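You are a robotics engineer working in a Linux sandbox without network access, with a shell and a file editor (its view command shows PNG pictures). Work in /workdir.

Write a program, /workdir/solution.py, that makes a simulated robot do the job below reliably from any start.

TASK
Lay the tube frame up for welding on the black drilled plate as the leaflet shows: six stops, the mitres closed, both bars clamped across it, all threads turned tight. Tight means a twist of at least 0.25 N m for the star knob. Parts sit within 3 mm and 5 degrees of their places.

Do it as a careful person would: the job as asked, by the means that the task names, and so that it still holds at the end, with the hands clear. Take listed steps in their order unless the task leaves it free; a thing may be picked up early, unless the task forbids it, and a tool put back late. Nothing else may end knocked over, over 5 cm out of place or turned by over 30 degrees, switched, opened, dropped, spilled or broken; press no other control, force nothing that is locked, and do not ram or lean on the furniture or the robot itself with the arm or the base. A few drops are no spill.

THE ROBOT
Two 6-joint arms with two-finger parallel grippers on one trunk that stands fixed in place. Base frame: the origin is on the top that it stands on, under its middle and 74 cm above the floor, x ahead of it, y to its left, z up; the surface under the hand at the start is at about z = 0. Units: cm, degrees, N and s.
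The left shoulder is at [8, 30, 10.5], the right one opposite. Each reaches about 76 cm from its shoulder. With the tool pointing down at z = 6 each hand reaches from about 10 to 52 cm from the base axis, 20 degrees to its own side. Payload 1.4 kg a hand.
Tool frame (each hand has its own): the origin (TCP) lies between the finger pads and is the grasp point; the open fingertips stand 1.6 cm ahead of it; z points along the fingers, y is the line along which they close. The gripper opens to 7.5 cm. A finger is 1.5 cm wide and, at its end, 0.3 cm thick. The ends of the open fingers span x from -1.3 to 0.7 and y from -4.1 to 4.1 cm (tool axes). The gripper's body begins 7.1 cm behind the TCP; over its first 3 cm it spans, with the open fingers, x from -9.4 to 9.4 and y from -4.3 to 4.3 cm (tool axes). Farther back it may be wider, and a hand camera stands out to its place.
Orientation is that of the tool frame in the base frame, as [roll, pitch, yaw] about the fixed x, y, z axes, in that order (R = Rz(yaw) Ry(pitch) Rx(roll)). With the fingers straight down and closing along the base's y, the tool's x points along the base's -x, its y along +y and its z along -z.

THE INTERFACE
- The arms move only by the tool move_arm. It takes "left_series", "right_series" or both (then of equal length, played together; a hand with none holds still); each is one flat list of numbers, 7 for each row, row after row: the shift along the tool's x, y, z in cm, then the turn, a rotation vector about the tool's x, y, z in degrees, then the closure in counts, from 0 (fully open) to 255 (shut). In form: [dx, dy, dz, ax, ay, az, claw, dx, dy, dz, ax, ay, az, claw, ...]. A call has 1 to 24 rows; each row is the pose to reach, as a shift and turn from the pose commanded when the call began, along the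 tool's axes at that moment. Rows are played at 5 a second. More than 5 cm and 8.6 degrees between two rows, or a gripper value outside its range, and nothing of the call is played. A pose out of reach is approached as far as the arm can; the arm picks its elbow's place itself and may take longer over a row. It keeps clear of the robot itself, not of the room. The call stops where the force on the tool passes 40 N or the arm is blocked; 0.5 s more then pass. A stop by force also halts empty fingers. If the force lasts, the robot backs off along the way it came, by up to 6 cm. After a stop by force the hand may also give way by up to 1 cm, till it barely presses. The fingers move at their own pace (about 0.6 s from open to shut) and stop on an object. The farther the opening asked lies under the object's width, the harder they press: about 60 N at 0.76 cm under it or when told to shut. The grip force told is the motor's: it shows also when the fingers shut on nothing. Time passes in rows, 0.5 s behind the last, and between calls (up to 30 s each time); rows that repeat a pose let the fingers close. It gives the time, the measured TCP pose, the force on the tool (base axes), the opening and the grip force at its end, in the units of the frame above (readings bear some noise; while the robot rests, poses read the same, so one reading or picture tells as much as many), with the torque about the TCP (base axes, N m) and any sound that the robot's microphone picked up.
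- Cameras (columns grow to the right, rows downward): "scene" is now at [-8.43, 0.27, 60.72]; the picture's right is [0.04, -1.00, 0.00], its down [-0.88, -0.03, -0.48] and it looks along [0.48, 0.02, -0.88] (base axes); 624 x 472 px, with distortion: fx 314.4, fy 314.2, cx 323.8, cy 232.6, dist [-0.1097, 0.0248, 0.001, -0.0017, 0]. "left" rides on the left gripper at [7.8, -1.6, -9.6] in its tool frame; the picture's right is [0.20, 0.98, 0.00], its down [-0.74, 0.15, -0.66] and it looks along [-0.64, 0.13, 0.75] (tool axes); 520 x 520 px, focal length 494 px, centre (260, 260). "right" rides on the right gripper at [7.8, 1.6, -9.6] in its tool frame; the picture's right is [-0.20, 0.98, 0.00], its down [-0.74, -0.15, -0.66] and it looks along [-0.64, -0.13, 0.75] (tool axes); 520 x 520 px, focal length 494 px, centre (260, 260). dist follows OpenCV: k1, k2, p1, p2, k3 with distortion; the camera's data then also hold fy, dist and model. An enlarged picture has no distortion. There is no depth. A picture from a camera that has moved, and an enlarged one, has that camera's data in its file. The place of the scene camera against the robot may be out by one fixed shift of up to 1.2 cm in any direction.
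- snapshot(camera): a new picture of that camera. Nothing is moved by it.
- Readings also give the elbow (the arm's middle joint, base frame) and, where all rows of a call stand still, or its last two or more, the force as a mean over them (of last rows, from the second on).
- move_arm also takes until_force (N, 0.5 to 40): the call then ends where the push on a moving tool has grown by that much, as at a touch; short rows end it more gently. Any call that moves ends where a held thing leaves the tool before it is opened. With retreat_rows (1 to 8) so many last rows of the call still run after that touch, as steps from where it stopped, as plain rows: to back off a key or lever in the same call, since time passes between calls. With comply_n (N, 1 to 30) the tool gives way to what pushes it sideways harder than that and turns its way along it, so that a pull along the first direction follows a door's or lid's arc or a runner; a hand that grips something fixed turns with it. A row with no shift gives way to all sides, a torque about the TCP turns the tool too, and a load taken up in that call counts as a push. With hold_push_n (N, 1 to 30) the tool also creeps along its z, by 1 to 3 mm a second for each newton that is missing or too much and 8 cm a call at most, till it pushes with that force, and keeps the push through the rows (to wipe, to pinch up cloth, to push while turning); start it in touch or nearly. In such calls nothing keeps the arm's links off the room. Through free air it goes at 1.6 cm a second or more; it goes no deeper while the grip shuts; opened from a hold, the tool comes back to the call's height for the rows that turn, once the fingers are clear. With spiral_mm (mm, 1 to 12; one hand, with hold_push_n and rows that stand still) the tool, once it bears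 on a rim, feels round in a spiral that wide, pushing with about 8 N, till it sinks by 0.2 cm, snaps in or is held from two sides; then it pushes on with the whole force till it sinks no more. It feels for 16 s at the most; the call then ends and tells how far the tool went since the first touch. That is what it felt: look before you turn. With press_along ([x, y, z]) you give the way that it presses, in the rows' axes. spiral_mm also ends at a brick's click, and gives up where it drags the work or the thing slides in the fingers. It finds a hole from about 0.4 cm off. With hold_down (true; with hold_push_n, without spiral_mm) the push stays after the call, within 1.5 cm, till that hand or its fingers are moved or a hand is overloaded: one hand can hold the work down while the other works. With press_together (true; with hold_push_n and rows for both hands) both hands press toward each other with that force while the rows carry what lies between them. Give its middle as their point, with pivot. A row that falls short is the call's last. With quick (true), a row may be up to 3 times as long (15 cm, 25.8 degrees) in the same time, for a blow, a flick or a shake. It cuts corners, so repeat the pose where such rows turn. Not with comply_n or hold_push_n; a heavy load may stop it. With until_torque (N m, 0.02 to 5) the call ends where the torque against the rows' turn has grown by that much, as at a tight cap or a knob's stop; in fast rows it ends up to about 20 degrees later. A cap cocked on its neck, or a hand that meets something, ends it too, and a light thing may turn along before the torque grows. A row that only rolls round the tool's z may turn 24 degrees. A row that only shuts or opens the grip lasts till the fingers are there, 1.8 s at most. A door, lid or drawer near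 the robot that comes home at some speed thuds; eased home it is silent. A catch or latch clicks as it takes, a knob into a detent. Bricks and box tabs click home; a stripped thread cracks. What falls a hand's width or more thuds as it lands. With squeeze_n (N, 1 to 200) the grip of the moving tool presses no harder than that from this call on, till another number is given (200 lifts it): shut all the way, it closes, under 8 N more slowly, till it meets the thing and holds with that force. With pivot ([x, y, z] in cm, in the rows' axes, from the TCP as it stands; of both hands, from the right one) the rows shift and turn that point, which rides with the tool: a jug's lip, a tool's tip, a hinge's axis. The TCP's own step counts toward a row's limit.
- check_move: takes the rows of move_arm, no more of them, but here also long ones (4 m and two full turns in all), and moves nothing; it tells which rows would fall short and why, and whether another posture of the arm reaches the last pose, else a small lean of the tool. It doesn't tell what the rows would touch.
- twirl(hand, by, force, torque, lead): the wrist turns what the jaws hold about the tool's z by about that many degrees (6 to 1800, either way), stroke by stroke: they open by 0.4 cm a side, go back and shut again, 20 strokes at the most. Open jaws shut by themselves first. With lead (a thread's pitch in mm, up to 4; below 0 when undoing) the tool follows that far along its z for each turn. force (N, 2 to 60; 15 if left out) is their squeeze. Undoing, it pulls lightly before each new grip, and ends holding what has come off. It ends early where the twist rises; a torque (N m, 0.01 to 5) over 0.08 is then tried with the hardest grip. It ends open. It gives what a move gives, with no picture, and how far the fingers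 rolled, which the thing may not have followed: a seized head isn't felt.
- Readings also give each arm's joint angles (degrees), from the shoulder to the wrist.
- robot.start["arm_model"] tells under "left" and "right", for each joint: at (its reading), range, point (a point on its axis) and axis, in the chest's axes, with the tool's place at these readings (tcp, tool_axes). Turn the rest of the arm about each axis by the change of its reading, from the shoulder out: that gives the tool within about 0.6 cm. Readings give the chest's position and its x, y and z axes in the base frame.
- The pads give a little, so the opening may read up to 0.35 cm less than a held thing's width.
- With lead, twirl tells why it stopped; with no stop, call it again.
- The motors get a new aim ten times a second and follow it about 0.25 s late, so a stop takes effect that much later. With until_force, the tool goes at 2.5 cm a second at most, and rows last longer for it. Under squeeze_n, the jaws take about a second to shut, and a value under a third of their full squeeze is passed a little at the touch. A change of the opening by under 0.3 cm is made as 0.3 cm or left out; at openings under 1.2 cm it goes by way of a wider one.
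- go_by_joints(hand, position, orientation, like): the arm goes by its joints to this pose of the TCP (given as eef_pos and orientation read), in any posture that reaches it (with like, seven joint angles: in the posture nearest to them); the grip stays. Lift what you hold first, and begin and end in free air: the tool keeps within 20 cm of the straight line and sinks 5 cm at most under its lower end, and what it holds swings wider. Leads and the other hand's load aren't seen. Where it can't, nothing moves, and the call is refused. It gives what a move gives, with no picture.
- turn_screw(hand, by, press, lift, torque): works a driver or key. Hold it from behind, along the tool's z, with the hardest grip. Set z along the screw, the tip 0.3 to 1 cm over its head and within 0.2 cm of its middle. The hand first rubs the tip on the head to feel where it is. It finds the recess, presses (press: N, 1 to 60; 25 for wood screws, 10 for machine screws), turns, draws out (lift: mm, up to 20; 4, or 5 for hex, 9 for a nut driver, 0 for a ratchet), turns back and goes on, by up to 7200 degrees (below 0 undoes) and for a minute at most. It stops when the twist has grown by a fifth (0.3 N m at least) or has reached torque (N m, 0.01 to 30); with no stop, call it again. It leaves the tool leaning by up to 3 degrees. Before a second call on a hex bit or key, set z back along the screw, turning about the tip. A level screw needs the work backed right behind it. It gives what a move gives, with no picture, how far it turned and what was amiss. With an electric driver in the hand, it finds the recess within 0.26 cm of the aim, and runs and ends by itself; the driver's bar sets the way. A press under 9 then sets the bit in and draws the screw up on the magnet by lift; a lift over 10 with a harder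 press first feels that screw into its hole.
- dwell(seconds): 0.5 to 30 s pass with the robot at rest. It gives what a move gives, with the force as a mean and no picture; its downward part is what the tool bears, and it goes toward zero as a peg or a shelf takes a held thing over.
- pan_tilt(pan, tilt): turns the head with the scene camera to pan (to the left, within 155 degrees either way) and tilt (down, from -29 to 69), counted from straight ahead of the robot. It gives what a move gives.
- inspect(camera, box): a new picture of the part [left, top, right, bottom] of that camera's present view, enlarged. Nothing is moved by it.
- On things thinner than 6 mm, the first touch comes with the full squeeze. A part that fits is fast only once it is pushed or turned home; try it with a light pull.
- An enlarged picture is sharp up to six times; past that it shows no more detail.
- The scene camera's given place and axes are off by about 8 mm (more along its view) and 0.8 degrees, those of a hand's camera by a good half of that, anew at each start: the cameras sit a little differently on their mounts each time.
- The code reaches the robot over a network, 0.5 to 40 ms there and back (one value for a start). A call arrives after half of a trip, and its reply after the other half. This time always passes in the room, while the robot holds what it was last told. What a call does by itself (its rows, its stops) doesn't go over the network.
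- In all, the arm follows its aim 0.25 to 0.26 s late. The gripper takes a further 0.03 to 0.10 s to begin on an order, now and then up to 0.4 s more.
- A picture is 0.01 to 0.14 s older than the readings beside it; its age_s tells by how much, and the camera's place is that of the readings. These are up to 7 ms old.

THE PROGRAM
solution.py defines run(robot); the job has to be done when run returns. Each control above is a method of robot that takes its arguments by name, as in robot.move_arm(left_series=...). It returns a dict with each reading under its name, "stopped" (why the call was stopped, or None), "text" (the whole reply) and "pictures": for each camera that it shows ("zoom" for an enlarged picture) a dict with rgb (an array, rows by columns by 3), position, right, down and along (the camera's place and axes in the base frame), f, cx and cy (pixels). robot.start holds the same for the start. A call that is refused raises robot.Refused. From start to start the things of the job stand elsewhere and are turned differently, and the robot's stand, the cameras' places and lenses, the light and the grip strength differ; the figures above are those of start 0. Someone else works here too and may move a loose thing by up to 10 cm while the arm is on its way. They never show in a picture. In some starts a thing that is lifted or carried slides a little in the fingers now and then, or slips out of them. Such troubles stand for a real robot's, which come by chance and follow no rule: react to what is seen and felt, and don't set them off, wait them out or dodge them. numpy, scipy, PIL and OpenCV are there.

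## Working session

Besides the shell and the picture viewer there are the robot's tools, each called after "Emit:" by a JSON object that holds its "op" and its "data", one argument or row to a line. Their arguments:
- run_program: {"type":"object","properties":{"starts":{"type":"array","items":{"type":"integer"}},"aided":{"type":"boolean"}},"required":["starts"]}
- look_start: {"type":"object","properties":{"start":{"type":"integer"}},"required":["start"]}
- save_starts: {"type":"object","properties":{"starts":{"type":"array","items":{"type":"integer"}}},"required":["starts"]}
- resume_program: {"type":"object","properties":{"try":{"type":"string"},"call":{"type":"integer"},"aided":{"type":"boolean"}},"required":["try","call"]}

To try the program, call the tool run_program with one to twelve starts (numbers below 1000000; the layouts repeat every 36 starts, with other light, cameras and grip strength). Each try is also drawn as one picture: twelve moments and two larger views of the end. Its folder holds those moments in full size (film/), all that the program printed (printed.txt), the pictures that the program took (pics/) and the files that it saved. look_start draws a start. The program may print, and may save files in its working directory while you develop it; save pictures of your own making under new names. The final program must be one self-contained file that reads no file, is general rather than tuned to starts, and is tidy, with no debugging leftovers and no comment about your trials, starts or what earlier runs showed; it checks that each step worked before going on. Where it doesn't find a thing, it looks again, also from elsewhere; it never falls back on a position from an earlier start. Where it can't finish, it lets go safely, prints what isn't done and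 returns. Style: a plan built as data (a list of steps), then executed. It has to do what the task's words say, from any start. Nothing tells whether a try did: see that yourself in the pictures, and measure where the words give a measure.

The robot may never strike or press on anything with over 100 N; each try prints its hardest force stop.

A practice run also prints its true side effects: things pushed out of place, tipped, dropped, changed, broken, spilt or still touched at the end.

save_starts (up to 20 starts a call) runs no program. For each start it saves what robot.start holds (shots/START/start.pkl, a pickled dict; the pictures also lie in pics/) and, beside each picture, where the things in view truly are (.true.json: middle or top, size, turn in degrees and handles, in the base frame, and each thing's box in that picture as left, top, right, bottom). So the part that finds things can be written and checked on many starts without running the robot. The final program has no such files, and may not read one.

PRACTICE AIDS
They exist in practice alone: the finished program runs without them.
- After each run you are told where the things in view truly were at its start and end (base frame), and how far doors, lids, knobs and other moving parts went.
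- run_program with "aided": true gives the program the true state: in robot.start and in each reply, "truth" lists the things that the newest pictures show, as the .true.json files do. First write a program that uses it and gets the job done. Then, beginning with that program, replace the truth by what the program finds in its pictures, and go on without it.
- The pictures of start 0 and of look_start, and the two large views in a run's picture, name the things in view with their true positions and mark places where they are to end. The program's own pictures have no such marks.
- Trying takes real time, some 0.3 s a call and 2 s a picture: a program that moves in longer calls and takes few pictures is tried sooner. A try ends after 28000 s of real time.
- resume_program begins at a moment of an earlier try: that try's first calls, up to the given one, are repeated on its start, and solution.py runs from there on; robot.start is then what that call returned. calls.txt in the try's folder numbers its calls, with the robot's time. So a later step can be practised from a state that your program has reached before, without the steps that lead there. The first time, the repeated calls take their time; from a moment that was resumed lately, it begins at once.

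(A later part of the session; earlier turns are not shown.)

```bash
cd /workdir/dev/parts; cat a_geom.py b_view.py c_plate.py
```

```text
import math
from dataclasses import dataclass
from functools import lru_cache

import cv2
import numpy as np
from scipy.optimize import linear_sum_assignment
from scipy.sparse.csgraph import dijkstra
from scipy.spatial import ConvexHull
from scipy.spatial.transform import Rotation

# ---------------------------------------------------------------- geometry

X, Y, Z = np.eye(3)


def norm(vector):
    return float(np.linalg.norm(vector))


def unit(vector):
    return vector / (np.linalg.norm(vector, axis=-1, keepdims=True) + 1e-12)


def wrap(angle, period=360.0):
    return (angle + period / 2) % period - period / 2


def heading(vector):
    return np.degrees(np.arctan2(vector[..., 1], vector[..., 0]))


def angle_between(first, second):
    return np.degrees(np.arccos(np.clip((unit(first) * unit(second)).sum(-1), -1, 1)))


def turn(vector):
    """Rotation matrix of a rotation vector in degrees."""
    return cv2.Rodrigues(np.radians(np.asarray(vector, float)))[0]


def turn_vector(matrix):
    vectors = Rotation.from_matrix(matrix[..., :3, :3].reshape(-1, 3, 3)).as_rotvec()
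    return np.degrees(vectors).reshape(matrix.shape[:-2] + (3,))


def turn_onto(first, second):
    """Shortest rotation that takes one direction onto another."""
    axis = np.cross(first, second)
    return turn(unit(axis if norm(axis) > 1e-9 else np.cross(first, (0.6, 0.8, 0))) * angle_between(first, second))


def pose(position=(0, 0, 0), rotation=None):
    result = np.eye(4)
    result[:3, 3] = position
    if rotation is not None:
        result[:3, :3] = rotation
    return result


def hinge(axis, angles, position=(0, 0, 0)):
    """Poses that are turned about x, y or z (axis 0, 1 or 2) by each of the angles."""
    angles = np.radians(angles)
    result = np.tile(pose(position), angles.shape + (1, 1))
    a, b = (axis + 1) % 3, (axis + 2) % 3
    result[..., a, a] = result[..., b, b] = np.cos(angles)
    result[..., b, a] = np.sin(angles)
    result[..., a, b] = -np.sin(angles)
    return result


def flat_pose(x, y, z, yaw):
    return hinge(2, yaw, (x, y, z))


def inverse(frame):
    return np.linalg.inv(frame)


def apply(frame, points):
    return np.asarray(points, float) @ frame[:3, :3].T + frame[:3, 3]


def nudge(step):
    """Small motion from three shifts (cm) and three turns (degrees)."""
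    return pose(step[:3], turn(step[3:6]))


def nudge_about(pivot, step):
    return pivot @ nudge(step) @ inverse(pivot)


def step_of(motion):
    return np.concatenate([motion[..., :3, 3], turn_vector(motion)], -1)


def shifted(frame, shift):
    return pose(shift) @ frame


def between(first, second, share):
    return first @ nudge(step_of(inverse(first) @ second) * share)


def gap(first, second):
    """Distance (cm) and angle (degrees) between two poses."""
    step = step_of(inverse(first) @ second)
    return norm(step[:3]), norm(step[3:])


def ring(radius, z, count):
    angles = np.arange(count) * 2 * np.pi / count
    return np.stack([radius * np.cos(angles), radius * np.sin(angles), np.full(count, float(z))], 1)


def solve(residual, start, spread, scale, rounds=6):
    """Robust Gauss-Newton fit of parameters that are believed within spread of zero; also gives their certainty."""
    value, spread = np.array(start, float), np.asarray(spread, float)
    for _ in range(rounds):
        error = residual(value)
        slope = np.stack([(residual(value + 1e-3 * axis) - error) / 1e-3 for axis in np.eye(len(value))], 1)
        weight = 1 / (scale ** 2 + error ** 2) / (1 + (error / (3 * scale)) ** 2)
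        certainty = slope.T @ (slope * weight[:, None]) + np.diag(spread ** -2.0)
        step = np.linalg.solve(certainty, slope.T @ (weight * error) + value / spread ** 2)
        value -= step
        if np.abs(step).max() < 1e-3:
            break
    return value, certainty


# ---------------------------------------------------------------- solids
# A solid is convex and is kept as its outward planes; a slab is given by its eight corners.


def slab(xs, ys, zs, top_xs=None, top_ys=None):
    """Corners of a box, whose face at the second z may have other spans."""
    spans = ((xs, ys), (top_xs or xs, top_ys or ys))
    return np.array([[[(x, y, z) for x in span[0]] for y in span[1]] for z, span in zip(zs, spans)], float)


def skin_of(corners, spacing):
    """Points all over a slab's faces."""
    counts = [math.ceil(np.linalg.norm(np.diff(corners, axis=k), axis=3).max() / spacing) + 1 for k in range(3)]
    shares = [np.stack([1 - share, share], 1) for share in (np.linspace(0, 1, count) for count in counts)]
    outer = np.ones(counts, bool)
    outer[1:-1, 1:-1, 1:-1] = False
    return np.einsum("ia,jb,kc,abcd->ijkd", *shares, corners)[outer]


def solid(corners):
    return np.unique(ConvexHull(np.reshape(corners, (-1, 3))).equations.round(5), axis=0)


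def post(radius, low, high):
    return solid([ring(radius * 1.035, z, 12) for z in (low, high)])


def moved(planes, frame):
    return planes @ inverse(frame)


def distance_to(solids, points):
    """Distance of each point from the nearest solid, negative inside; a little short near corners."""
    flat = np.reshape(points, (-1, 3)).T.astype(np.float32)
    nearest = np.full(flat.shape[1], 99.0, np.float32)
    for planes in solids:
        planes = planes.astype(np.float32)
        nearest = np.minimum(nearest, (planes[:, :3] @ flat + planes[:, 3:]).max(0))
    return nearest.reshape(np.shape(points)[:-1])


def screened(solids, points, eye, margin):
    """Which points lie behind a solid, grown by margin, as seen from the eye."""
    hidden = np.zeros(len(points), bool)
    for planes in solids:
        start = points @ planes[:, :3].T + planes[:, 3] - margin
        rate = planes[:, :3] @ eye + planes[:, 3] - margin - start
        cross = -start / np.where(np.abs(rate) < 1e-9, 1e-9, rate)
        hidden |= np.where(rate <= -1e-9, cross, 0).max(1).clip(0) < np.where(rate > -1e-9, cross, 1).min(1).clip(None, 1)
    return hidden


# ---------------------------------------------------------------- kinematics
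# Joints: pan, shoulder, elbow, wrist, swing, roll, counted alike on both arms.

SIDES = {"left": 1, "right": -1}
ARM_FOOT = np.array([6.0, 30.0, 0.0])
SHOULDER = np.array([2.0, 0.0, 10.5])
UPPER_ARM = np.array([0.0, 0.0, 26.4])
FOREARM = np.array([24.5, 0.0, 6.0])
WRIST = np.array([0.0, 0.0, -7.4])
HAND = np.array([-4.4, 0.0, -16.63])
FINGERS_DOWN = np.diag([-1.0, 1.0, -1.0])
JOINT_AXES = (2, 1, 1, 1, 0, 2)
JOINT_ZERO = (0, 0, 90, 90, 0, 0)
JOINT_LOW = np.array([-148.0, -88.0, 20.0, -88.0, -88.0, -118.0])
JOINT_HIGH = np.array([148.0, 118.0, 175.0, 88.0, 88.0, 118.0])
LINK_MASSES = [(1, 1.47, (0, 0, 13)), (2, 0.98, (12, 0, 5)), (3, 0.47, (0, 0, -5)), (4, 0.4, (0, 0, 0)),
               (5, 0.8, (0.5, 0, -5))]
LINK_SLABS = [slab((-4, 5), (-4, 4), (0, 13.5)),
              slab((-3.5, 3.5), (-3.5, 3.5), (-3, 29.5), None, (-5, 5)),
              slab((-3.5, 27), (-3.7, 3.7), (2, 9.5)),
              slab((-3.5, 9.5), (-3.5, 3.5), (-11, 3.5), (-3.5, 4))]
GRAVITY = -9.81 * Z
FINGER_TIP = 1.6
FULL_OPENING = 7.5


def arm_foot(side):
    return ARM_FOOT * (1, SIDES[side], 1)


def links(side, q):
    """Frames of the six joints and of the tool."""
    frames = [np.eye(4)]
    for k, offset in enumerate((arm_foot(side), SHOULDER, UPPER_ARM, FOREARM, WRIST, 0 * Z)):
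        frames.append(frames[-1] @ hinge(JOINT_AXES[k], np.asarray(q)[..., k] - JOINT_ZERO[k], offset))
    return frames[1:] + [frames[-1] @ pose(HAND, FINGERS_DOWN)]


def forward(side, q):
    return links(side, q)[-1]


def joints_for(side, tool):
    """Joint angles for tool poses, elbow up; not a number where the arm is too short."""
    hand = tool @ inverse(pose(HAND, FINGERS_DOWN))
    centre = hand[..., :3, 3] - arm_foot(side)
    pan = heading(centre)
    local = hinge(2, -pan) @ hand
    pitch = np.arctan2(local[..., 0, 2], local[..., 2, 2])
    swing = -np.arcsin(np.clip(local[..., 1, 2], -1, 1))
    roll = np.arctan2(local[..., 1, 0], local[..., 1, 1])
    out = np.hypot(centre[..., 0], centre[..., 1]) - WRIST[2] * np.sin(pitch) - SHOULDER[0]
    up = centre[..., 2] - WRIST[2] * np.cos(pitch) - SHOULDER[2]
    upper, fore = norm(UPPER_ARM), norm(FOREARM)
    cosine = (out * out + up * up - upper * upper - fore * fore) / (2 * upper * fore)
    bend = np.arccos(np.where(np.abs(cosine) > 1, np.nan, cosine))
    shoulder = np.arctan2(out, up) - np.arctan2(fore * np.sin(bend), upper + fore * cosine)
    elbow = bend + math.atan2(FOREARM[2], FOREARM[0])
    return np.degrees(np.stack([np.radians(pan), shoulder, elbow, pitch + np.pi - shoulder - elbow, swing, roll], -1))


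def joint_room(q):
    """Degrees left to the nearest joint limit."""
    return np.nan_to_num(np.minimum(q - JOINT_LOW, JOINT_HIGH - q).min(-1), nan=-90.0)


def torques_of(frames, link, centre, force):
    """Torques (N m) that a force on a point of one link puts on the joints."""
    point = (frames[link][..., :3, :3] @ np.asarray(centre, float)[..., None])[..., 0] + frames[link][..., :3, 3]
    return np.stack([(np.cross(point - frame[..., :3, 3], force) * frame[..., :3, axis]).sum(-1) * (k <= link) / 100
                     for k, (frame, axis) in enumerate(zip(frames, JOINT_AXES))], -1)


def joint_loads(side, q, load):
    """Torques from the arm's weight and from a load: a point in the tool frame and the force on it."""
    frames = links(side, q)
    return (sum(torques_of(frames, link, centre, mass * GRAVITY) for link, mass, centre in LINK_MASSES)
            + torques_of(frames, 6, load[..., :3], load[..., 3:]))


def tool_pose(position, yaw, lean=0.0):
    """Fingers down, the hand camera looking toward yaw, the fingertips leaning that way."""
    return pose(position, turn(Z * yaw) @ turn(Y * -lean) @ FINGERS_DOWN)


def hand_slabs(opening):
    """The two fingers, the rails, the motor and the camera, in the tool frame."""
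    inner = opening / 2
    rails = max(4.3, inner + 2.4)
    return [slab((-0.5, 0.7), (s * inner, s * (inner + 0.35)), (FINGER_TIP, -4.3),
                 (-9.4, 0.7), (s * inner, s * (inner + 2.0))) for s in (-1, 1)] + [
        slab((-9.4, 0.7), (-rails, rails), (-8.5, -4.3)),
        slab((-7.4, -1.4), (-3, 3), (-20, -8.5)),
        slab((-1.4, 9.6), (-3, 3), (-12.6, -9.2))]

# ---------------------------------------------------------------- pictures


class View:
    """A picture; frame is its camera's pose in the frame worked in, screens are solids that may hide things."""

    def __init__(self, picture):
        self.rgb = np.asarray(picture["rgb"], np.uint8)
        self.height, self.width = self.rgb.shape[:2]
        self.focal = np.array([picture["f"], picture.get("fy", picture["f"])], float)
        self.centre = np.array([picture["cx"], picture["cy"]], float) - 0.5
        self.lens = np.array(picture.get("dist", np.zeros(5)), float)
        axes = np.array([picture["right"], picture["down"], picture["along"]], float).T
        self.told = pose(picture["position"], Rotation.from_matrix(axes).as_matrix())
        self.frame = self.told
        self.colour = cv2.GaussianBlur(self.rgb.astype(np.float32), (0, 0), 0.8)
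        self.grey = self.colour.mean(2)
        self.shade = np.log(self.colour + 25)
        self.table = self.table_colour()
        self.screens = []

    def project(self, points, frame=None):
        frame = self.frame if frame is None else frame
        local = (np.asarray(points, float) - frame[:3, 3]) @ frame[:3, :3]
        flat = local[..., :2] / np.maximum(local[..., 2:], 1e-3)
        if self.lens.any():
            k1, k2, p1, p2, _ = self.lens
            x, y = flat[..., 0], flat[..., 1]
            r2 = np.minimum(x * x + y * y, 2.5)
            scale = 1 + k1 * r2 + k2 * r2 * r2
            flat = np.stack([x * scale + 2 * p1 * x * y + p2 * (r2 + 2 * x * x),
                             y * scale + 2 * p2 * x * y + p1 * (r2 + 2 * y * y)], -1)
        return flat * self.focal + self.centre

    def rays(self, pixels):
        flat = (np.asarray(pixels, float) - self.centre) / self.focal
        if self.lens.any():
            flat = cv2.undistortPoints(flat.reshape(-1, 1, 2), np.eye(3), self.lens).reshape(flat.shape)
        return unit(np.concatenate([flat, np.ones_like(flat[..., :1])], -1) @ self.frame[:3, :3].T)

    def on_level(self, pixels, z):
        """Where the pixels' rays meet the height z."""
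        rays, eye = self.rays(pixels), self.frame[:3, 3]
        return eye + rays * (z - eye[2]) / np.minimum(rays[..., 2:], -1e-3)

    def holds(self, pixels, border=2):
        return ((pixels >= border) & (pixels < (self.width - border, self.height - border))).all(-1)

    def shows(self, points, border=3):
        ahead = (points - self.frame[:3, 3]) @ self.frame[:3, 2] > 2
        return ahead & self.holds(self.project(points), border) & ~screened(self.screens, points, self.frame[:3, 3], 0.15)

    def table_colour(self):
        colours = self.colour[::6, ::6].reshape(-1, 3) + 3
        red, green, blue = np.log(colours).T
        tan = (red - blue > 0.25) & (red - green < 0.3) & (red > 3.7)
        return np.median(colours[tan], 0) if tan.mean() > 0.03 else np.array([150.0, 130.0, 97.0])

    def scale_at(self, point):
        """Pixels to the centimetre."""
        return self.focal[0] / max((point - self.frame[:3, 3]) @ self.frame[:3, 2], 1.0)


def stitch(wide, tiles, zoom):
    """One large picture, along the wide picture's axes, from enlarged ones of the same camera."""
    focal, low = wide.focal[0] * zoom, np.array([-1.25, -0.85])
    size = tuple(int(2 * focal * -edge) for edge in low)
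    canvas = np.full(size[::-1] + (3,), 255, np.uint8)
    lens = np.array([[focal, 0, -low[0] * focal], [0, focal, -low[1] * focal], [0, 0, 1]])
    for tile in tiles:
        own = np.array([[tile.focal[0], 0, tile.centre[0]], [0, tile.focal[1], tile.centre[1]], [0, 0, 1]])
        warp = lens @ wide.told[:3, :3].T @ tile.told[:3, :3] @ np.linalg.inv(own)
        inside = cv2.warpPerspective(np.full(tile.rgb.shape[:2], 255, np.uint8), warp, size) == 255
        canvas[inside] = cv2.warpPerspective(tile.rgb, warp, size)[inside]
    right, down, along, position = wide.told[:3].T
    return View(dict(rgb=canvas, f=focal, cx=lens[0, 2] + 0.5, cy=lens[1, 2] + 0.5,
                     right=right, down=down, along=along, position=position))


def ramp(values, low, high):
    return np.clip((values - low) / (high - low), 0, 1)


def sample(image, pixels):
    pixels = np.clip(np.asarray(pixels, np.float32), -9999, 9999)
    shape = pixels.shape[:-1]
    rows = pixels.reshape(shape[0], -1, 2)
    values = cv2.remap(image, rows, None, cv2.INTER_LINEAR, borderMode=cv2.BORDER_REPLICATE)
    return values.reshape(shape + image.shape[2:])


def level_grid(low, high, z, density):
    xs, ys = (np.arange(low[k], high[k], 1 / density) for k in range(2))
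    return np.stack(np.broadcast_arrays(xs[:, None], ys[None, :], float(z)), -1)


def disc(radius):
    span = np.arange(-math.ceil(radius), math.ceil(radius) + 1)
    return np.clip(radius + 0.5 - np.hypot(span[:, None], span[None, :]), 0, 1).astype(np.float32)


def find_edges(image, pixels, normals, reach, rising=0, floor=1.0):
    """Offset along each normal of the best edge within reach, and whether there is one.

    rising: 1 where the picture must grow along the normal, -1 where it must fall, 0 for any change.
    """
    steps = np.arange(-reach - 1.0, reach + 1.01, 0.5)
    profile = sample(image, pixels[:, None] + normals[:, None] * steps[:, None])
    slope = (profile[:, 4:] - profile[:, :-4]) / 2
    if slope.ndim == 3:
        slope = np.linalg.norm(slope, axis=2) / math.sqrt(slope.shape[2])
    else:
        rising = np.broadcast_to(rising, len(pixels))[:, None]
        slope = np.where(rising == 0, np.abs(slope), slope * rising)
    steps = steps[2:-2]
    peak = (slope[:, 1:-1] >= slope[:, :-2]) & (slope[:, 1:-1] > slope[:, 2:])
    best = (peak * slope[:, 1:-1] * (1 - 0.5 * (steps[1:-1] / reach) ** 2)).argmax(1) + 1
    row = np.arange(len(pixels))
    before, top, after = slope[row, best - 1], slope[row, best], slope[row, best + 1]
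    offset = steps[best] + 0.25 * np.clip((before - after) / np.minimum(before - 2 * top + after, -1e-6), -2, 2)
    return offset, peak[row, best - 1] & (top > floor)


def normals_of(pixels, ahead, inside):
    """Unit normals of an outline at pixels, which runs on toward ahead; they point away from inside."""
    normals = unit(ahead - pixels)[:, ::-1] * (1, -1)
    return normals * np.sign(((pixels - inside) * normals).sum(1, keepdims=True) + 1e-9)


# ---------------------------------------------------------------- the plate
# Plate frame: origin on the table under the plate's middle, y along its long side.

PLATE_TOP = 4.5
PLATE_HALF = np.array([12.5, 17.5])
STUD_TOP = 9.5
PITCH = 5.0
HOLE_RADIUS = 0.8
STUDS = [(0.0, -5.0), (0.0, 5.0)]
HOLES = np.array([(PITCH * i, PITCH * j, PLATE_TOP) for i in range(-2, 3) for j in range(-3, 4)
                  if (PITCH * i, PITCH * j) not in STUDS])


def rough_plate(view):
    """Pose of the plate in the view's frame, from the grid of dark holes, and how well it shows."""
    density, low = 3.0, np.array([5.0, -75.0])
    pixels = view.project(level_grid(low, (65, 75), PLATE_TOP, density))
    shade = np.log(sample(view.grey, pixels) + 6)
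    inner = cv2.filter2D(shade, -1, disc(0.5 * density) / disc(0.5 * density).sum())
    around = [np.roll(inner, np.round(step[:2]).astype(int), (0, 1)) for step in ring(1.6 * density, 0, 8)]
    holes = np.clip(np.sort(around, 0)[1] - inner, 0, 0.6) * view.holds(pixels)
    holes = cv2.GaussianBlur(holes.astype(np.float32), (0, 0), 1.0)
    best = (0.0, None)
    for yaw in np.arange(-24, 24.1, 1.0):
        steps = np.round(apply(flat_pose(0, 0, 0, yaw), HOLES)[:, :2] * density).astype(int)
        votes = sum(np.roll(holes, -step, (0, 1)) for step in steps) / len(steps)
        cell = np.unravel_index(votes.argmax(), votes.shape)
        if votes[cell] > best[0]:
            best = (float(votes[cell]), flat_pose(*(low + np.array(cell) / density), 0, yaw))
    return best[1], best[0]


def dark_spots(view):
    """Middles of the round black spots that could be holes; the view's frame is the plate's."""
    size = int(min(view.scale_at(view.on_level(np.array([view.width / 2, view.height * 0.2]), PLATE_TOP)), 45) * 2.2) | 1
    smooth = cv2.GaussianBlur(view.grey, (0, 0), max(0.6, size / 60))
    ground = cv2.morphologyEx(smooth, cv2.MORPH_CLOSE, np.ones((size, size), np.uint8))
    spots = []
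    for share in (0.3, 0.45, 0.6):
        mask = (smooth < share * np.minimum(ground, 110)).astype(np.uint8)
        for outline in cv2.findContours(mask, cv2.RETR_LIST, cv2.CHAIN_APPROX_NONE)[0]:
            outline = outline[:, 0].astype(float)
            if len(outline) < 10 or not view.holds(outline, 1).all():
                continue
            flat = view.on_level(outline, PLATE_TOP)[:, :2].astype(np.float32)
            middle, sides, _ = cv2.fitEllipse(flat * 100)
            sides = np.array(sides) / 100
            fill = cv2.contourArea(flat) / (np.pi / 4 * sides.prod() + 1e-9)
            if 1.0 < sides.min() and sides.max() < 2.3 and sides.max() < 1.5 * sides.min() and abs(fill - 1) < 0.08:
                pixel = view.project(np.append(np.array(middle) / 100, PLATE_TOP))
                if all(norm(pixel - other) > 5 for other in spots):
                    spots.append(pixel)
    return np.array(spots).reshape(-1, 2)


def match_holes(view, anchor, spread, empty):
    """Camera pose that lays the hole grid on the dark spots; it turns about the anchor point."""
    spots = dark_spots(view)
    if len(spots) < 3:
        return None
    pivot, first = pose(anchor), view.frame

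    def camera(step):
        return pivot @ nudge(step) @ inverse(pivot) @ first

    seen = view.on_level(spots, PLATE_TOP)
    ground = np.median(sample(view.colour, view.project((seen[:, None] + ring(1.5, 0, 6)).reshape(-1, 3))), 0)
    order = np.argsort(np.linalg.norm(seen - anchor, axis=1))
    starts = [np.zeros(3)]
    for point in seen[order[:3]]:
        starts += [hole - point for hole in empty if norm(hole - point) < 1.5 + 3 * spread[0]]
    best = (0.0, None)
    for shift in starts:
        step = np.append(shift, (0, 0, 0))
        for count, gate in ((3, 1.6), (5, 1.4), (8, 1.0), (40, 0.7), (40, 0.3)):
            view.frame = camera(step)
            apart = np.linalg.norm(view.on_level(spots[order[:count]], PLATE_TOP)[:, None] - empty, axis=2)
            close = apart.min(1) < gate
            pixels, holes = spots[order[:count]][close], empty[apart.argmin(1)][close]
            if len(holes):
                step, _ = solve(lambda s: (view.project(holes, camera(s)) - pixels).ravel(), step, spread, 4 * gate, 4)
        expected = view.project(empty, camera(step))
        bright = view.holds(expected) & (sample(view.colour, expected)[:, 0] > 1.4 * ground[0])
        score = len(holes) - bright.sum() - 0.1 * ((step / spread) ** 2).sum()
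        if len(holes) >= 3 and score > best[0]:
            best = (score, camera(step))
    view.frame = first
    return best[1]


def fit_holes(view, anchor, spread, empty=HOLES, rough=True):
    """Moves the view's camera so that the rims of the holes fit; gives the count of holes that bear it out."""
    first, pivot = view.frame, pose(anchor)
    matched = match_holes(view, anchor, spread, empty) if rough else first
    if matched is None:
        return 0
    change = inverse(pivot) @ matched @ inverse(first) @ pivot
    step = np.append(change[:3, 3], turn_vector(change))

    def camera(s):
        return pivot @ nudge(s) @ inverse(pivot) @ first

    rim = ring(HOLE_RADIUS, 0, 20)
    points = (empty[:, None] + rim).reshape(-1, 3)
    ahead = (empty[:, None] + rim + 0.01 * np.cross(Z, rim)).reshape(-1, 3)
    middles = np.repeat(empty, len(rim), 0)
    facing = -unit(points - matched[:3, 3])[:, 2] > 0.3
    step = np.append(step, 0.0)
    for reach, scale in ((5, 1.5), (3, 0.6), (2, 0.4)):
        frame = camera(step[:6])
        pixels = view.project(points, frame)
        normals = normals_of(pixels, view.project(ahead, frame), view.project(middles, frame))
        offset, found = find_edges(view.grey, pixels, normals, reach, 1, 2.0)
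        dark, light = (sample(view.grey, pixels + normals * (offset[:, None] + d)) for d in (-2.5, 2.5))
        found &= view.holds(pixels, reach + 3) & facing & (dark < 0.6 * light)
        found &= np.repeat(found.reshape(len(empty), -1).mean(1) > 0.45, len(rim))
        if found.sum() < 30:
            return 0
        target, normal, used = (pixels + normals * offset[:, None])[found], normals[found], points[found]

        def residual(s):
            return ((view.project(used, camera(s[:6])) - target) * normal).sum(1) + s[6]

        step, view.certainty = solve(residual, step, np.append(spread, 0.5), scale)
    good = np.zeros(len(points), bool)
    good[found] = np.abs(residual(step)) < 0.9
    view.frame, view.misfit = camera(step[:6]), float(np.median(np.abs(residual(step))))
    view.bias = step[6]
    return int((good.reshape(len(empty), -1).mean(1) > 0.5).sum())
```

```bash
cd /workdir/dev/parts; cat d_shapes.py e_find.py
```

```text
# ---------------------------------------------------------------- the parts
# A part's frame has its origin under its middle; tubes and bars run along x, a tube's long side faces -y.


class Kind:
    """A shape made of outlines stacked along z, with the colour that gives it away."""

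    def __init__(self, name, outlines, tiers, mass, likeness, coloured, marked=()):
        self.name, self.mass, self.likeness = name, mass, likeness
        outlines = np.array(outlines, float)
        self.size = np.ptp(outlines, axis=(0, 1))
        self.middle = Z * self.size[2] / 2
        self.oblong = self.size[0] > 1.3 * self.size[1]
        self.tiers = [solid(outlines[first:last + 1]) for first, last in tiers]
        following = np.roll(outlines, -1, 1)
        faces = unit(np.cross(following[:-1] - outlines[:-1], outlines[1:] - outlines[:-1]))
        faces = np.concatenate([[0 * faces[0] - Z], faces, [0 * faces[0] + Z]])
        edges, paint = [], []
        for level, corner in np.ndindex(outlines.shape[:2]):
            start = outlines[level, corner]
            lines = [(following[level, corner], faces[level, corner], faces[level + 1, corner], level in marked)]
            if level + 1 < len(outlines):
                lines.append((outlines[level + 1, corner], faces[level + 1, corner - 1], faces[level + 1, corner], False))
            for end, one, other, always in lines:
                count = int(np.clip(round(norm(end - start) / 0.3), 1, 32))
                edges += [[*start + (end - start) * (k + 0.5) / count, *unit(end - start), *one, *other, always]
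                          for k in range(count)]
            if level + 1 in coloured:
                other = outlines[level + 1, corner] if level + 1 < len(outlines) else start * (0.95, 0, 1)
                along = following[level, corner] - start
                count = max(1, round(norm(along) / 0.8))
                paint += [[*(start + other) / 2 + along * (k + 0.5) / count, *faces[level + 1, corner]] for k in range(count)]
        self.edges, self.paint = np.array(edges), np.array(paint)
        self.skin = self.edges[np.unique((self.edges[:, :3] / 0.8).round(), axis=0, return_index=True)[1], :3]

    def outline(self, eye):
        """Points and directions of the edges that show from the eye, in the part's frame."""
        sight = unit(eye - self.edges[:, :3])
        one, other = ((sight * self.edges[:, k:k + 3]).sum(1) for k in (6, 9))
        shown = (one * other < 0) | (self.edges[:, 12] > 0) & (np.maximum(one, other) > 0.05)
        edges = self.edges[shown & (np.abs((sight * self.edges[:, 3:6]).sum(1)) < 0.97)]
        edges = edges[~screened(self.tiers, edges[:, :3], eye, -0.08)]
        return edges[:, :3], edges[:, 3:6]

    def painted(self, eye):
        """Points of the telling colour that face the eye."""
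        return self.paint[(unit(eye - self.paint[:, :3]) * self.paint[:, 3:]).sum(1) > 0.15, :3]


def tints(colours, table):
    """Logarithms of red over green, green over blue and brightness, each against the table's."""
    red, green, blue = np.moveaxis(np.log((colours + 4) / (table + 4)), -1, 0)
    return red - green, green - blue, (red + green + blue) / 3


def red_likeness(colours, table):
    warm, yellow, _ = tints(colours, table)
    return ramp(warm, 0.15, 0.55) * ramp(yellow - 0.4 * warm, 0.1, -0.1)


def orange_likeness(colours, table):
    warm, yellow, _ = tints(colours, table)
    return ramp(warm, 0.1, 0.25) * ramp(yellow - 0.1 * warm, -0.2, -0.05)


def black_likeness(colours, table):
    warm, yellow, light = tints(colours, table)
    return ramp(light, -0.4, -0.9) * ramp(np.abs(warm + yellow + 0.3), 0.7, 0.45)


def steel_likeness(colours, table):
    warm, yellow, light = tints(colours, table)
    return ramp(warm + yellow, -0.05, -0.15) * ramp(warm + yellow, -0.6, -0.45) * ramp(light, -0.75, -0.5)


def blue_likeness(colours, table):
    warm, yellow, _ = tints(colours, table)
    return ramp(warm + yellow, -0.55, -0.75)


def tube_outlines(length):
    half = length / 2
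    return [[(-half, -1.25, z), (half, -1.25, z), (half - 2.5, 1.25, z), (2.5 - half, 1.25, z)] for z in (0, 2.5)]


def box_outlines(length, width, height):
    return [[(x * length / 2, y * width / 2, z) for x, y in ((-1, -1), (1, -1), (1, 1), (-1, 1))] for z in (0, height)]


def knob_outlines():
    lobes = np.cos(7 * np.arange(56) * 2 * np.pi / 56)[:, None]
    return [ring(radius, z, 56) * (1 + depth * lobes * (1, 1, 0))
            for radius, depth, z in ((1.05, 0, 0), (1.05, 0, 1.5), (1.84, 0.085, 1.55), (1.84, 0.085, 2.75), (1.6, 0.085, 3))]


PIN_SHANK = 2.2
PIN_PROFILE = ((0.66, 0), (0.78, 0.12), (0.78, 2.18), (1.2, 2.2), (1.2, 4.2), (1.2, 4.8), (1.2, 5.15), (0.95, 5.4))
PIN = Kind("stop pin", [ring(radius, z, 28) for radius, z in PIN_PROFILE], ((0, 2), (3, 7)), 0.14,
           red_likeness, coloured=(5,), marked=(4, 5, 7))
LONG_TUBE = Kind("long tube", tube_outlines(27.4), ((0, 1),), 0.37, steel_likeness, (2,), (1,))
SHORT_TUBE = Kind("short tube", tube_outlines(17.4), ((0, 1),), 0.22, steel_likeness, (2,), (1,))
BAR = Kind("clamp bar", box_outlines(16.8, 2.6, 1.4), ((0, 1),), 0.2, orange_likeness, (2,), (1,))
BLOCK = Kind("blue block", box_outlines(15, 9.4, 2.7), ((0, 1),), 0, blue_likeness, (2,), (1,))
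KNOB = Kind("star knob", knob_outlines(), ((0, 1), (2, 4)), 0.03, black_likeness, coloured=(5,))
BAR_HOLE = ring(0.55, 1.4, 24)
BAR.edges = np.vstack([BAR.edges, np.hstack([BAR_HOLE, unit(np.cross(Z, BAR_HOLE)), np.tile([*Z, *Z, 1], (24, 1))])])
KIT = {PIN: 6, LONG_TUBE: 2, SHORT_TUBE: 2, BAR: 2, KNOB: 2}


@dataclass(eq=False)
class Part:
    kind: Kind
    frame: np.ndarray
    support: float = 0.0
    colour: float = 0.0
    seen: float = 0.0
    ends: float = 1.0

    @property
    def middle(self):
        return apply(self.frame, self.kind.middle)

    @property
    def solids(self):
        return [moved(tier, self.frame) for tier in self.kind.tiers]

    @property
    def tilt(self):
        return angle_between(self.frame[:3, 2], Z)

    @property
    def merit(self):
        return self.support * min(1.0, self.colour + 0.2) * self.seen ** 0.2 * (0.5 + 0.5 * self.ends)


def visible_edges(part, view):
    """Edge points that the view should show (in the part's frame), their pixels and normals, and their share of all."""
    points, directions = part.kind.outline(apply(inverse(part.frame), view.frame[:3, 3]))
    shown = view.shows(apply(part.frame, points))
    pixels, ahead = (view.project(apply(part.frame, points[shown] + step * directions[shown])) for step in (0, 0.01))
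    return points[shown], pixels, unit(ahead - pixels)[:, ::-1] * (1, -1), shown.mean()


def visible_paint(part, view):
    points = apply(part.frame, part.kind.painted(apply(inverse(part.frame), view.frame[:3, 3])))
    return view.project(points[view.shows(points)])


def judge(part, views):
    """Notes how much of the part is in view, and how well its edges, its ends and its colour bear it out."""
    hits, places, colours, shares = [], [], [], []
    for view in views:
        points, pixels, normals, share = visible_edges(part, view)
        shares.append(share)
        if len(pixels) > 8:
            scale = view.scale_at(part.middle)
            offset, found = find_edges(view.shade, pixels, normals, 2.0 + scale / 20, 0, 0.012)
            hits += list(found & (np.abs(offset) < 0.7 + scale / 24))
            places += list(np.where(np.abs(points[:, 1]) < 1.2, points[:, 0], 0))
            paint = visible_paint(part, view)
            colours += list(part.kind.likeness(sample(view.colour, paint), view.table)) if len(paint) else []
    part.support, part.colour, part.seen = np.mean(hits or 0), np.mean(colours or 0), max(shares)
    if part.kind.oblong:
        ends = [np.array(hits)[sign * np.array(places) > 3] for sign in (-1, 1)]
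        part.ends = np.mean([end.mean() if len(end) > 3 else 0.5 for end in ends])
    return part


def slide_part(part, view, window, normal=Z):
    """The part shifted, by up to window and square to normal, to where its edges and colour show best."""
    _, pixels, normals, _ = visible_edges(part, view)
    paint = visible_paint(part, view)
    if len(pixels) < 10:
        return part
    scale = view.scale_at(part.middle)
    stride = max(1.0, scale / 12)
    steps = np.arange(-math.ceil(window * scale / stride), math.ceil(window * scale / stride) + 1) * stride
    shifts = np.stack(np.meshgrid(steps, steps), -1).reshape(-1, 2)
    keep = np.linspace(0, len(pixels) - 1, min(len(pixels), 70)).astype(int)
    spots, across = pixels[keep, None] + shifts, normals[keep, None] * stride * 0.8
    change = np.abs(sample(view.shade, spots + across) - sample(view.shade, spots - across)).max(2)
    score = (change / (change + 0.1)).mean(0) - 0.03 * (shifts ** 2).sum(1) / steps[-1] ** 2
    if len(paint):
        score += 0.4 * part.kind.likeness(sample(view.colour, paint[::len(paint) // 16 + 1, None] + shifts), view.table).mean(0)
    top = apply(part.frame, Z * part.kind.size[2] * 0.8)
    eye, ray = view.frame[:3, 3], view.rays(view.project(top) + shifts[score.argmax()])
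    return Part(part.kind, shifted(part.frame, eye + ray * ((top - eye) @ normal) / (ray @ normal) - top))


def fit_part(part, views, spread, pivot=None, reaches=(0.3, 0.15, 0.08)):
    """The part moved so that its edges fit; spread tells how far it may shift and turn in the pivot's axes."""
    pivot = pose(part.frame[:3, 3]) if pivot is None else pivot
    step = np.zeros(6)
    for reach in reaches:
        trial, found = Part(part.kind, nudge_about(pivot, step) @ part.frame), []
        for view in views:
            points, pixels, normals, _ = visible_edges(trial, view)
            if len(points) > 8:
                offset, good = find_edges(view.shade, pixels, normals, max(2.0, reach * view.scale_at(trial.middle)), 0, 0.01)
                found.append((view, points[good], (pixels + normals * offset[:, None])[good], normals[good]))
        if not found:
            break

        def residual(value):
            frame = nudge_about(pivot, value) @ part.frame
            return np.concatenate([((view.project(apply(frame, points)) - target) * normals).sum(1)
                                   for view, points, target, normals in found])

        step, _ = solve(residual, step, spread, 0.3 + 4 * reach, 3)
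    return judge(Part(part.kind, nudge_about(pivot, step) @ part.frame), views)


# ---------------------------------------------------------------- finding things

ZONE_LOW, ZONE_HIGH = np.array([-42.0, -63.0]), np.array([40.0, 63.0])
LEAFLET_HALF = 21.1
LEAFLET_RISE = np.array([13.6, 0.0, 26.4])


def peaks_of(score, floor, apart, most):
    """Cells of the highest scores over floor, some way apart."""
    top = (score > floor) & (score >= cv2.dilate(score, np.ones((2 * apart + 1,) * 2, np.uint8)))
    cells = np.argwhere(top)
    return cells[np.argsort(-score[top])[:most]]


def on_plate(points, margin=0.0):
    return (np.abs(np.asarray(points)[..., :2]) < PLATE_HALF + margin).all(-1)


def flat_guesses(kind, view, level):
    """Poses where a patch of the kind's size and colour lies at that level."""
    density = 2.5
    low, high = (ZONE_LOW, ZONE_HIGH) if level == 0 else (-PLATE_HALF - 8, PLATE_HALF + 8)
    grid = level_grid(low, high, level + kind.size[2], density)
    shown = view.shows(grid.reshape(-1, 3)).reshape(grid.shape[:2])
    colour = kind.likeness(sample(view.colour, view.project(grid)), view.table) * shown
    layers = np.dstack([colour, shown]).astype(np.float32)
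    along, across = kind.size[0] / 2 - 0.4, kind.size[1] / 2 - 0.3
    cells = level_grid((-along - across - 2,) * 2, (along + across + 2,) * 2, 0, density)
    cells -= cells[len(cells) // 2, len(cells) // 2]
    best, turned = np.zeros(shown.shape, np.float32), np.zeros(shown.shape)
    for yaw in np.arange(0, 180, 3.0) if kind.oblong else [0.0]:
        local = np.abs(cells @ turn(Z * yaw))
        outside = np.maximum(local[..., 0] - along, local[..., 1] - across)
        inner, outer = (cv2.filter2D(layers, -1, (zone / zone.sum()).astype(np.float32))
                        for zone in (outside < 0, (outside > 0.7) & (outside < 1.6)))
        score = inner[..., 0] / np.maximum(inner[..., 1], 0.6) - 0.7 * (outer[..., 0] + 0.1) / (outer[..., 1] + 0.1)
        turned[score > best] = yaw
        best = np.maximum(best, score)
    spins = (0, 17, 34) if kind is KNOB else (0, 180) if kind in (LONG_TUBE, SHORT_TUBE) else (0,)
    return [flat_pose(*grid[tuple(cell)][:2], level, turned[tuple(cell)] + spin)
            for cell in peaks_of(best, 0.2, 3, 12) if on_plate(grid[tuple(cell)]) == (level > 0) for spin in spins]


def red_spots(view):
    """Pixels of the red patches that could be a pin's ring."""
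    red = cv2.GaussianBlur(red_likeness(view.colour, view.table).astype(np.float32), (0, 0), 1.0)
    _, _, stats, middles = cv2.connectedComponentsWithStats(cv2.dilate((red > 0.25).astype(np.uint8), np.ones((3, 3))))
    middles, areas = middles[1:], stats[1:, cv2.CC_STAT_AREA]
    points = view.on_level(middles, 4.5)
    scales = np.array([view.scale_at(point) for point in points])
    inside = ((points[:, :2] > ZONE_LOW) & (points[:, :2] < ZONE_HIGH)).all(1)
    return middles[inside & (areas > 0.12 * scales ** 2) & (areas < 7 * scales ** 2) & view.shows(points)]


def pin_at(pixel, view, views):
    """The pin, standing, leaning or lying, that best explains a red patch."""
    levels = [0.0] + [PLATE_TOP, PLATE_TOP - PIN_SHANK] * bool(on_plate(view.on_level(pixel, PLATE_TOP + 2), 2))

    def attempt(level, tilt, toward):
        rotation = turn(Z * toward) @ turn(Y * tilt)
        foot = level + (1.2 if tilt == 90 else 0.7 * math.sin(math.radians(tilt)))
        band = view.on_level(pixel, foot + 4.5 * rotation[2, 2])
        part = slide_part(Part(PIN, pose(band - 4.5 * rotation[:, 2], rotation)), view, 1.5)
        swing = (0.1, 0.1, 0.1) if tilt == 0 else (0.1, 0.1, 12) if tilt == 90 else (12, 12, 0.1)
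        return fit_part(part, views, (0.5, 0.5, 0.05, *swing), pose(part.middle) if tilt == 90 else None)

    best = max((attempt(level, 0, 0) for level in levels), key=lambda part: part.merit)
    if best.support < 0.75:
        others = [attempt(level, tilt, toward) for level in levels[:2] for tilt, count in ((20, 8), (45, 8), (90, 18))
                  for toward in np.arange(count) * 360 / count]
        best = max([best] + others, key=lambda part: part.merit - 0.07 * (part.tilt > 3))
    return best


def overlap(first, second):
    """Whether two parts would take up the same room."""
    core = apply(first.frame, first.kind.middle + np.outer(np.linspace(-0.3, 0.3, 7), first.kind.size * (1, 0, 0)))
    return distance_to(second.solids, core).min() < 0.3


def find_parts(views, kinds, known=()):
    """Parts of these kinds that the views show besides the known ones, the surest first."""
    found = []
    for view in views:
        for kind in kinds:
            if kind is PIN:
                taken = [view.project(apply(part.frame, 4.5 * Z)) for part in [*known, *found] if part.kind is PIN]
                found += [pin_at(pixel, view, views) for pixel in red_spots(view)
                          if all(norm(pixel - other) > 1.5 * view.scale_at(view.on_level(pixel, 4.5)) for other in taken)]
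                continue
            for frame in flat_guesses(kind, view, 0.0) + flat_guesses(kind, view, PLATE_TOP):
                if not any(overlap(Part(kind, frame), part) for part in known):
                    part = Part(kind, frame)
                    for window, reaches in ((1.6, (0.45, 0.3)), (2.4 * kind.oblong, (0.3, 0.15, 0.08))):
                        part = slide_part(part, view, window) if window else part
                        part = fit_part(part, views, (0.5, 0.5, 0.03, 0.1, 0.1, 12), reaches=reaches)
                    found.append(part)
    kept = []
    for part in sorted(found, key=lambda part: -part.merit):
        plain = part.kind in (BAR, BLOCK) and part.colour > 0.85
        if part.merit > (0.3 if plain else 0.45) and not any(overlap(part, other) or overlap(other, part) for other in [*known, *kept]):
            kept.append(part)
    return kept


def find_leaflet(view):
    """Solid of the leaflet's stand, from where its lower corners part from the table."""
    rise = unit(LEAFLET_RISE)
    border = [(Y * y, -rise) for y in np.linspace(-20, 20, 15)]
    border += [(Y * sign * LEAFLET_HALF + rise * up, Y * sign) for sign in (-1, 1) for up in np.linspace(0.7, 9, 8)]
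    inner, outer = (np.array([point + way * step for point, way in border]) for step in (-0.4, 0.4))
    places = level_grid((12, -16), (28, 16), 0, 2.5).reshape(-1, 1, 3)
    best = (-1.0, None)
    for yaw in np.arange(-24, 24.1, 1.5):
        paper, beside = (steel_likeness(sample(view.colour, view.project(places + points @ turn(Z * -yaw))), view.table)
                         for points in (inner, outer))
        score = (paper * (1 - beside)).mean(1)
        if score.max() > best[0]:
            best = (score.max(), flat_pose(*places[score.argmax(), 0], yaw))
    stand = slab((-0.3, 19.5), (-LEAFLET_HALF - 0.3, LEAFLET_HALF + 0.3), (0, 27), (LEAFLET_RISE[0] - 0.3, 19.5))
    return moved(solid(stand), best[1])


def plate_solids():
    return [solid(slab((-12.5, 12.5), (-17.5, 17.5), (0, PLATE_TOP))), solid(slab((-1.6, 1.6), (-20, 20), (0, 1.0))),
            *(moved(post(0.5, PLATE_TOP, STUD_TOP), pose((*stud, 0))) for stud in STUDS)]


def stand_solids(base):
    """The plates under the arms, and the head's foot and mast."""
    pieces = [slab((-4, 4), (-10, 10), (0, 0.5)) + arm_foot(side) for side in SIDES]
    pieces += [[ring(5.5, 0, 12), ring(4.2, 9, 12)], [ring(2.8, 8, 12), ring(2.8, 55, 12) - 14 * X]]
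    return [moved(solid(corners), base) for corners in pieces]


def base_from(view):
    """The robot's base frame in the plate's, from a scene view whose camera has been fitted."""
    yaw = heading((view.frame @ inverse(view.told))[:, 0])
    return flat_pose(*(view.frame[:3, 3] - turn(Z * yaw) @ view.told[:3, 3])[:2], 0, yaw)
```

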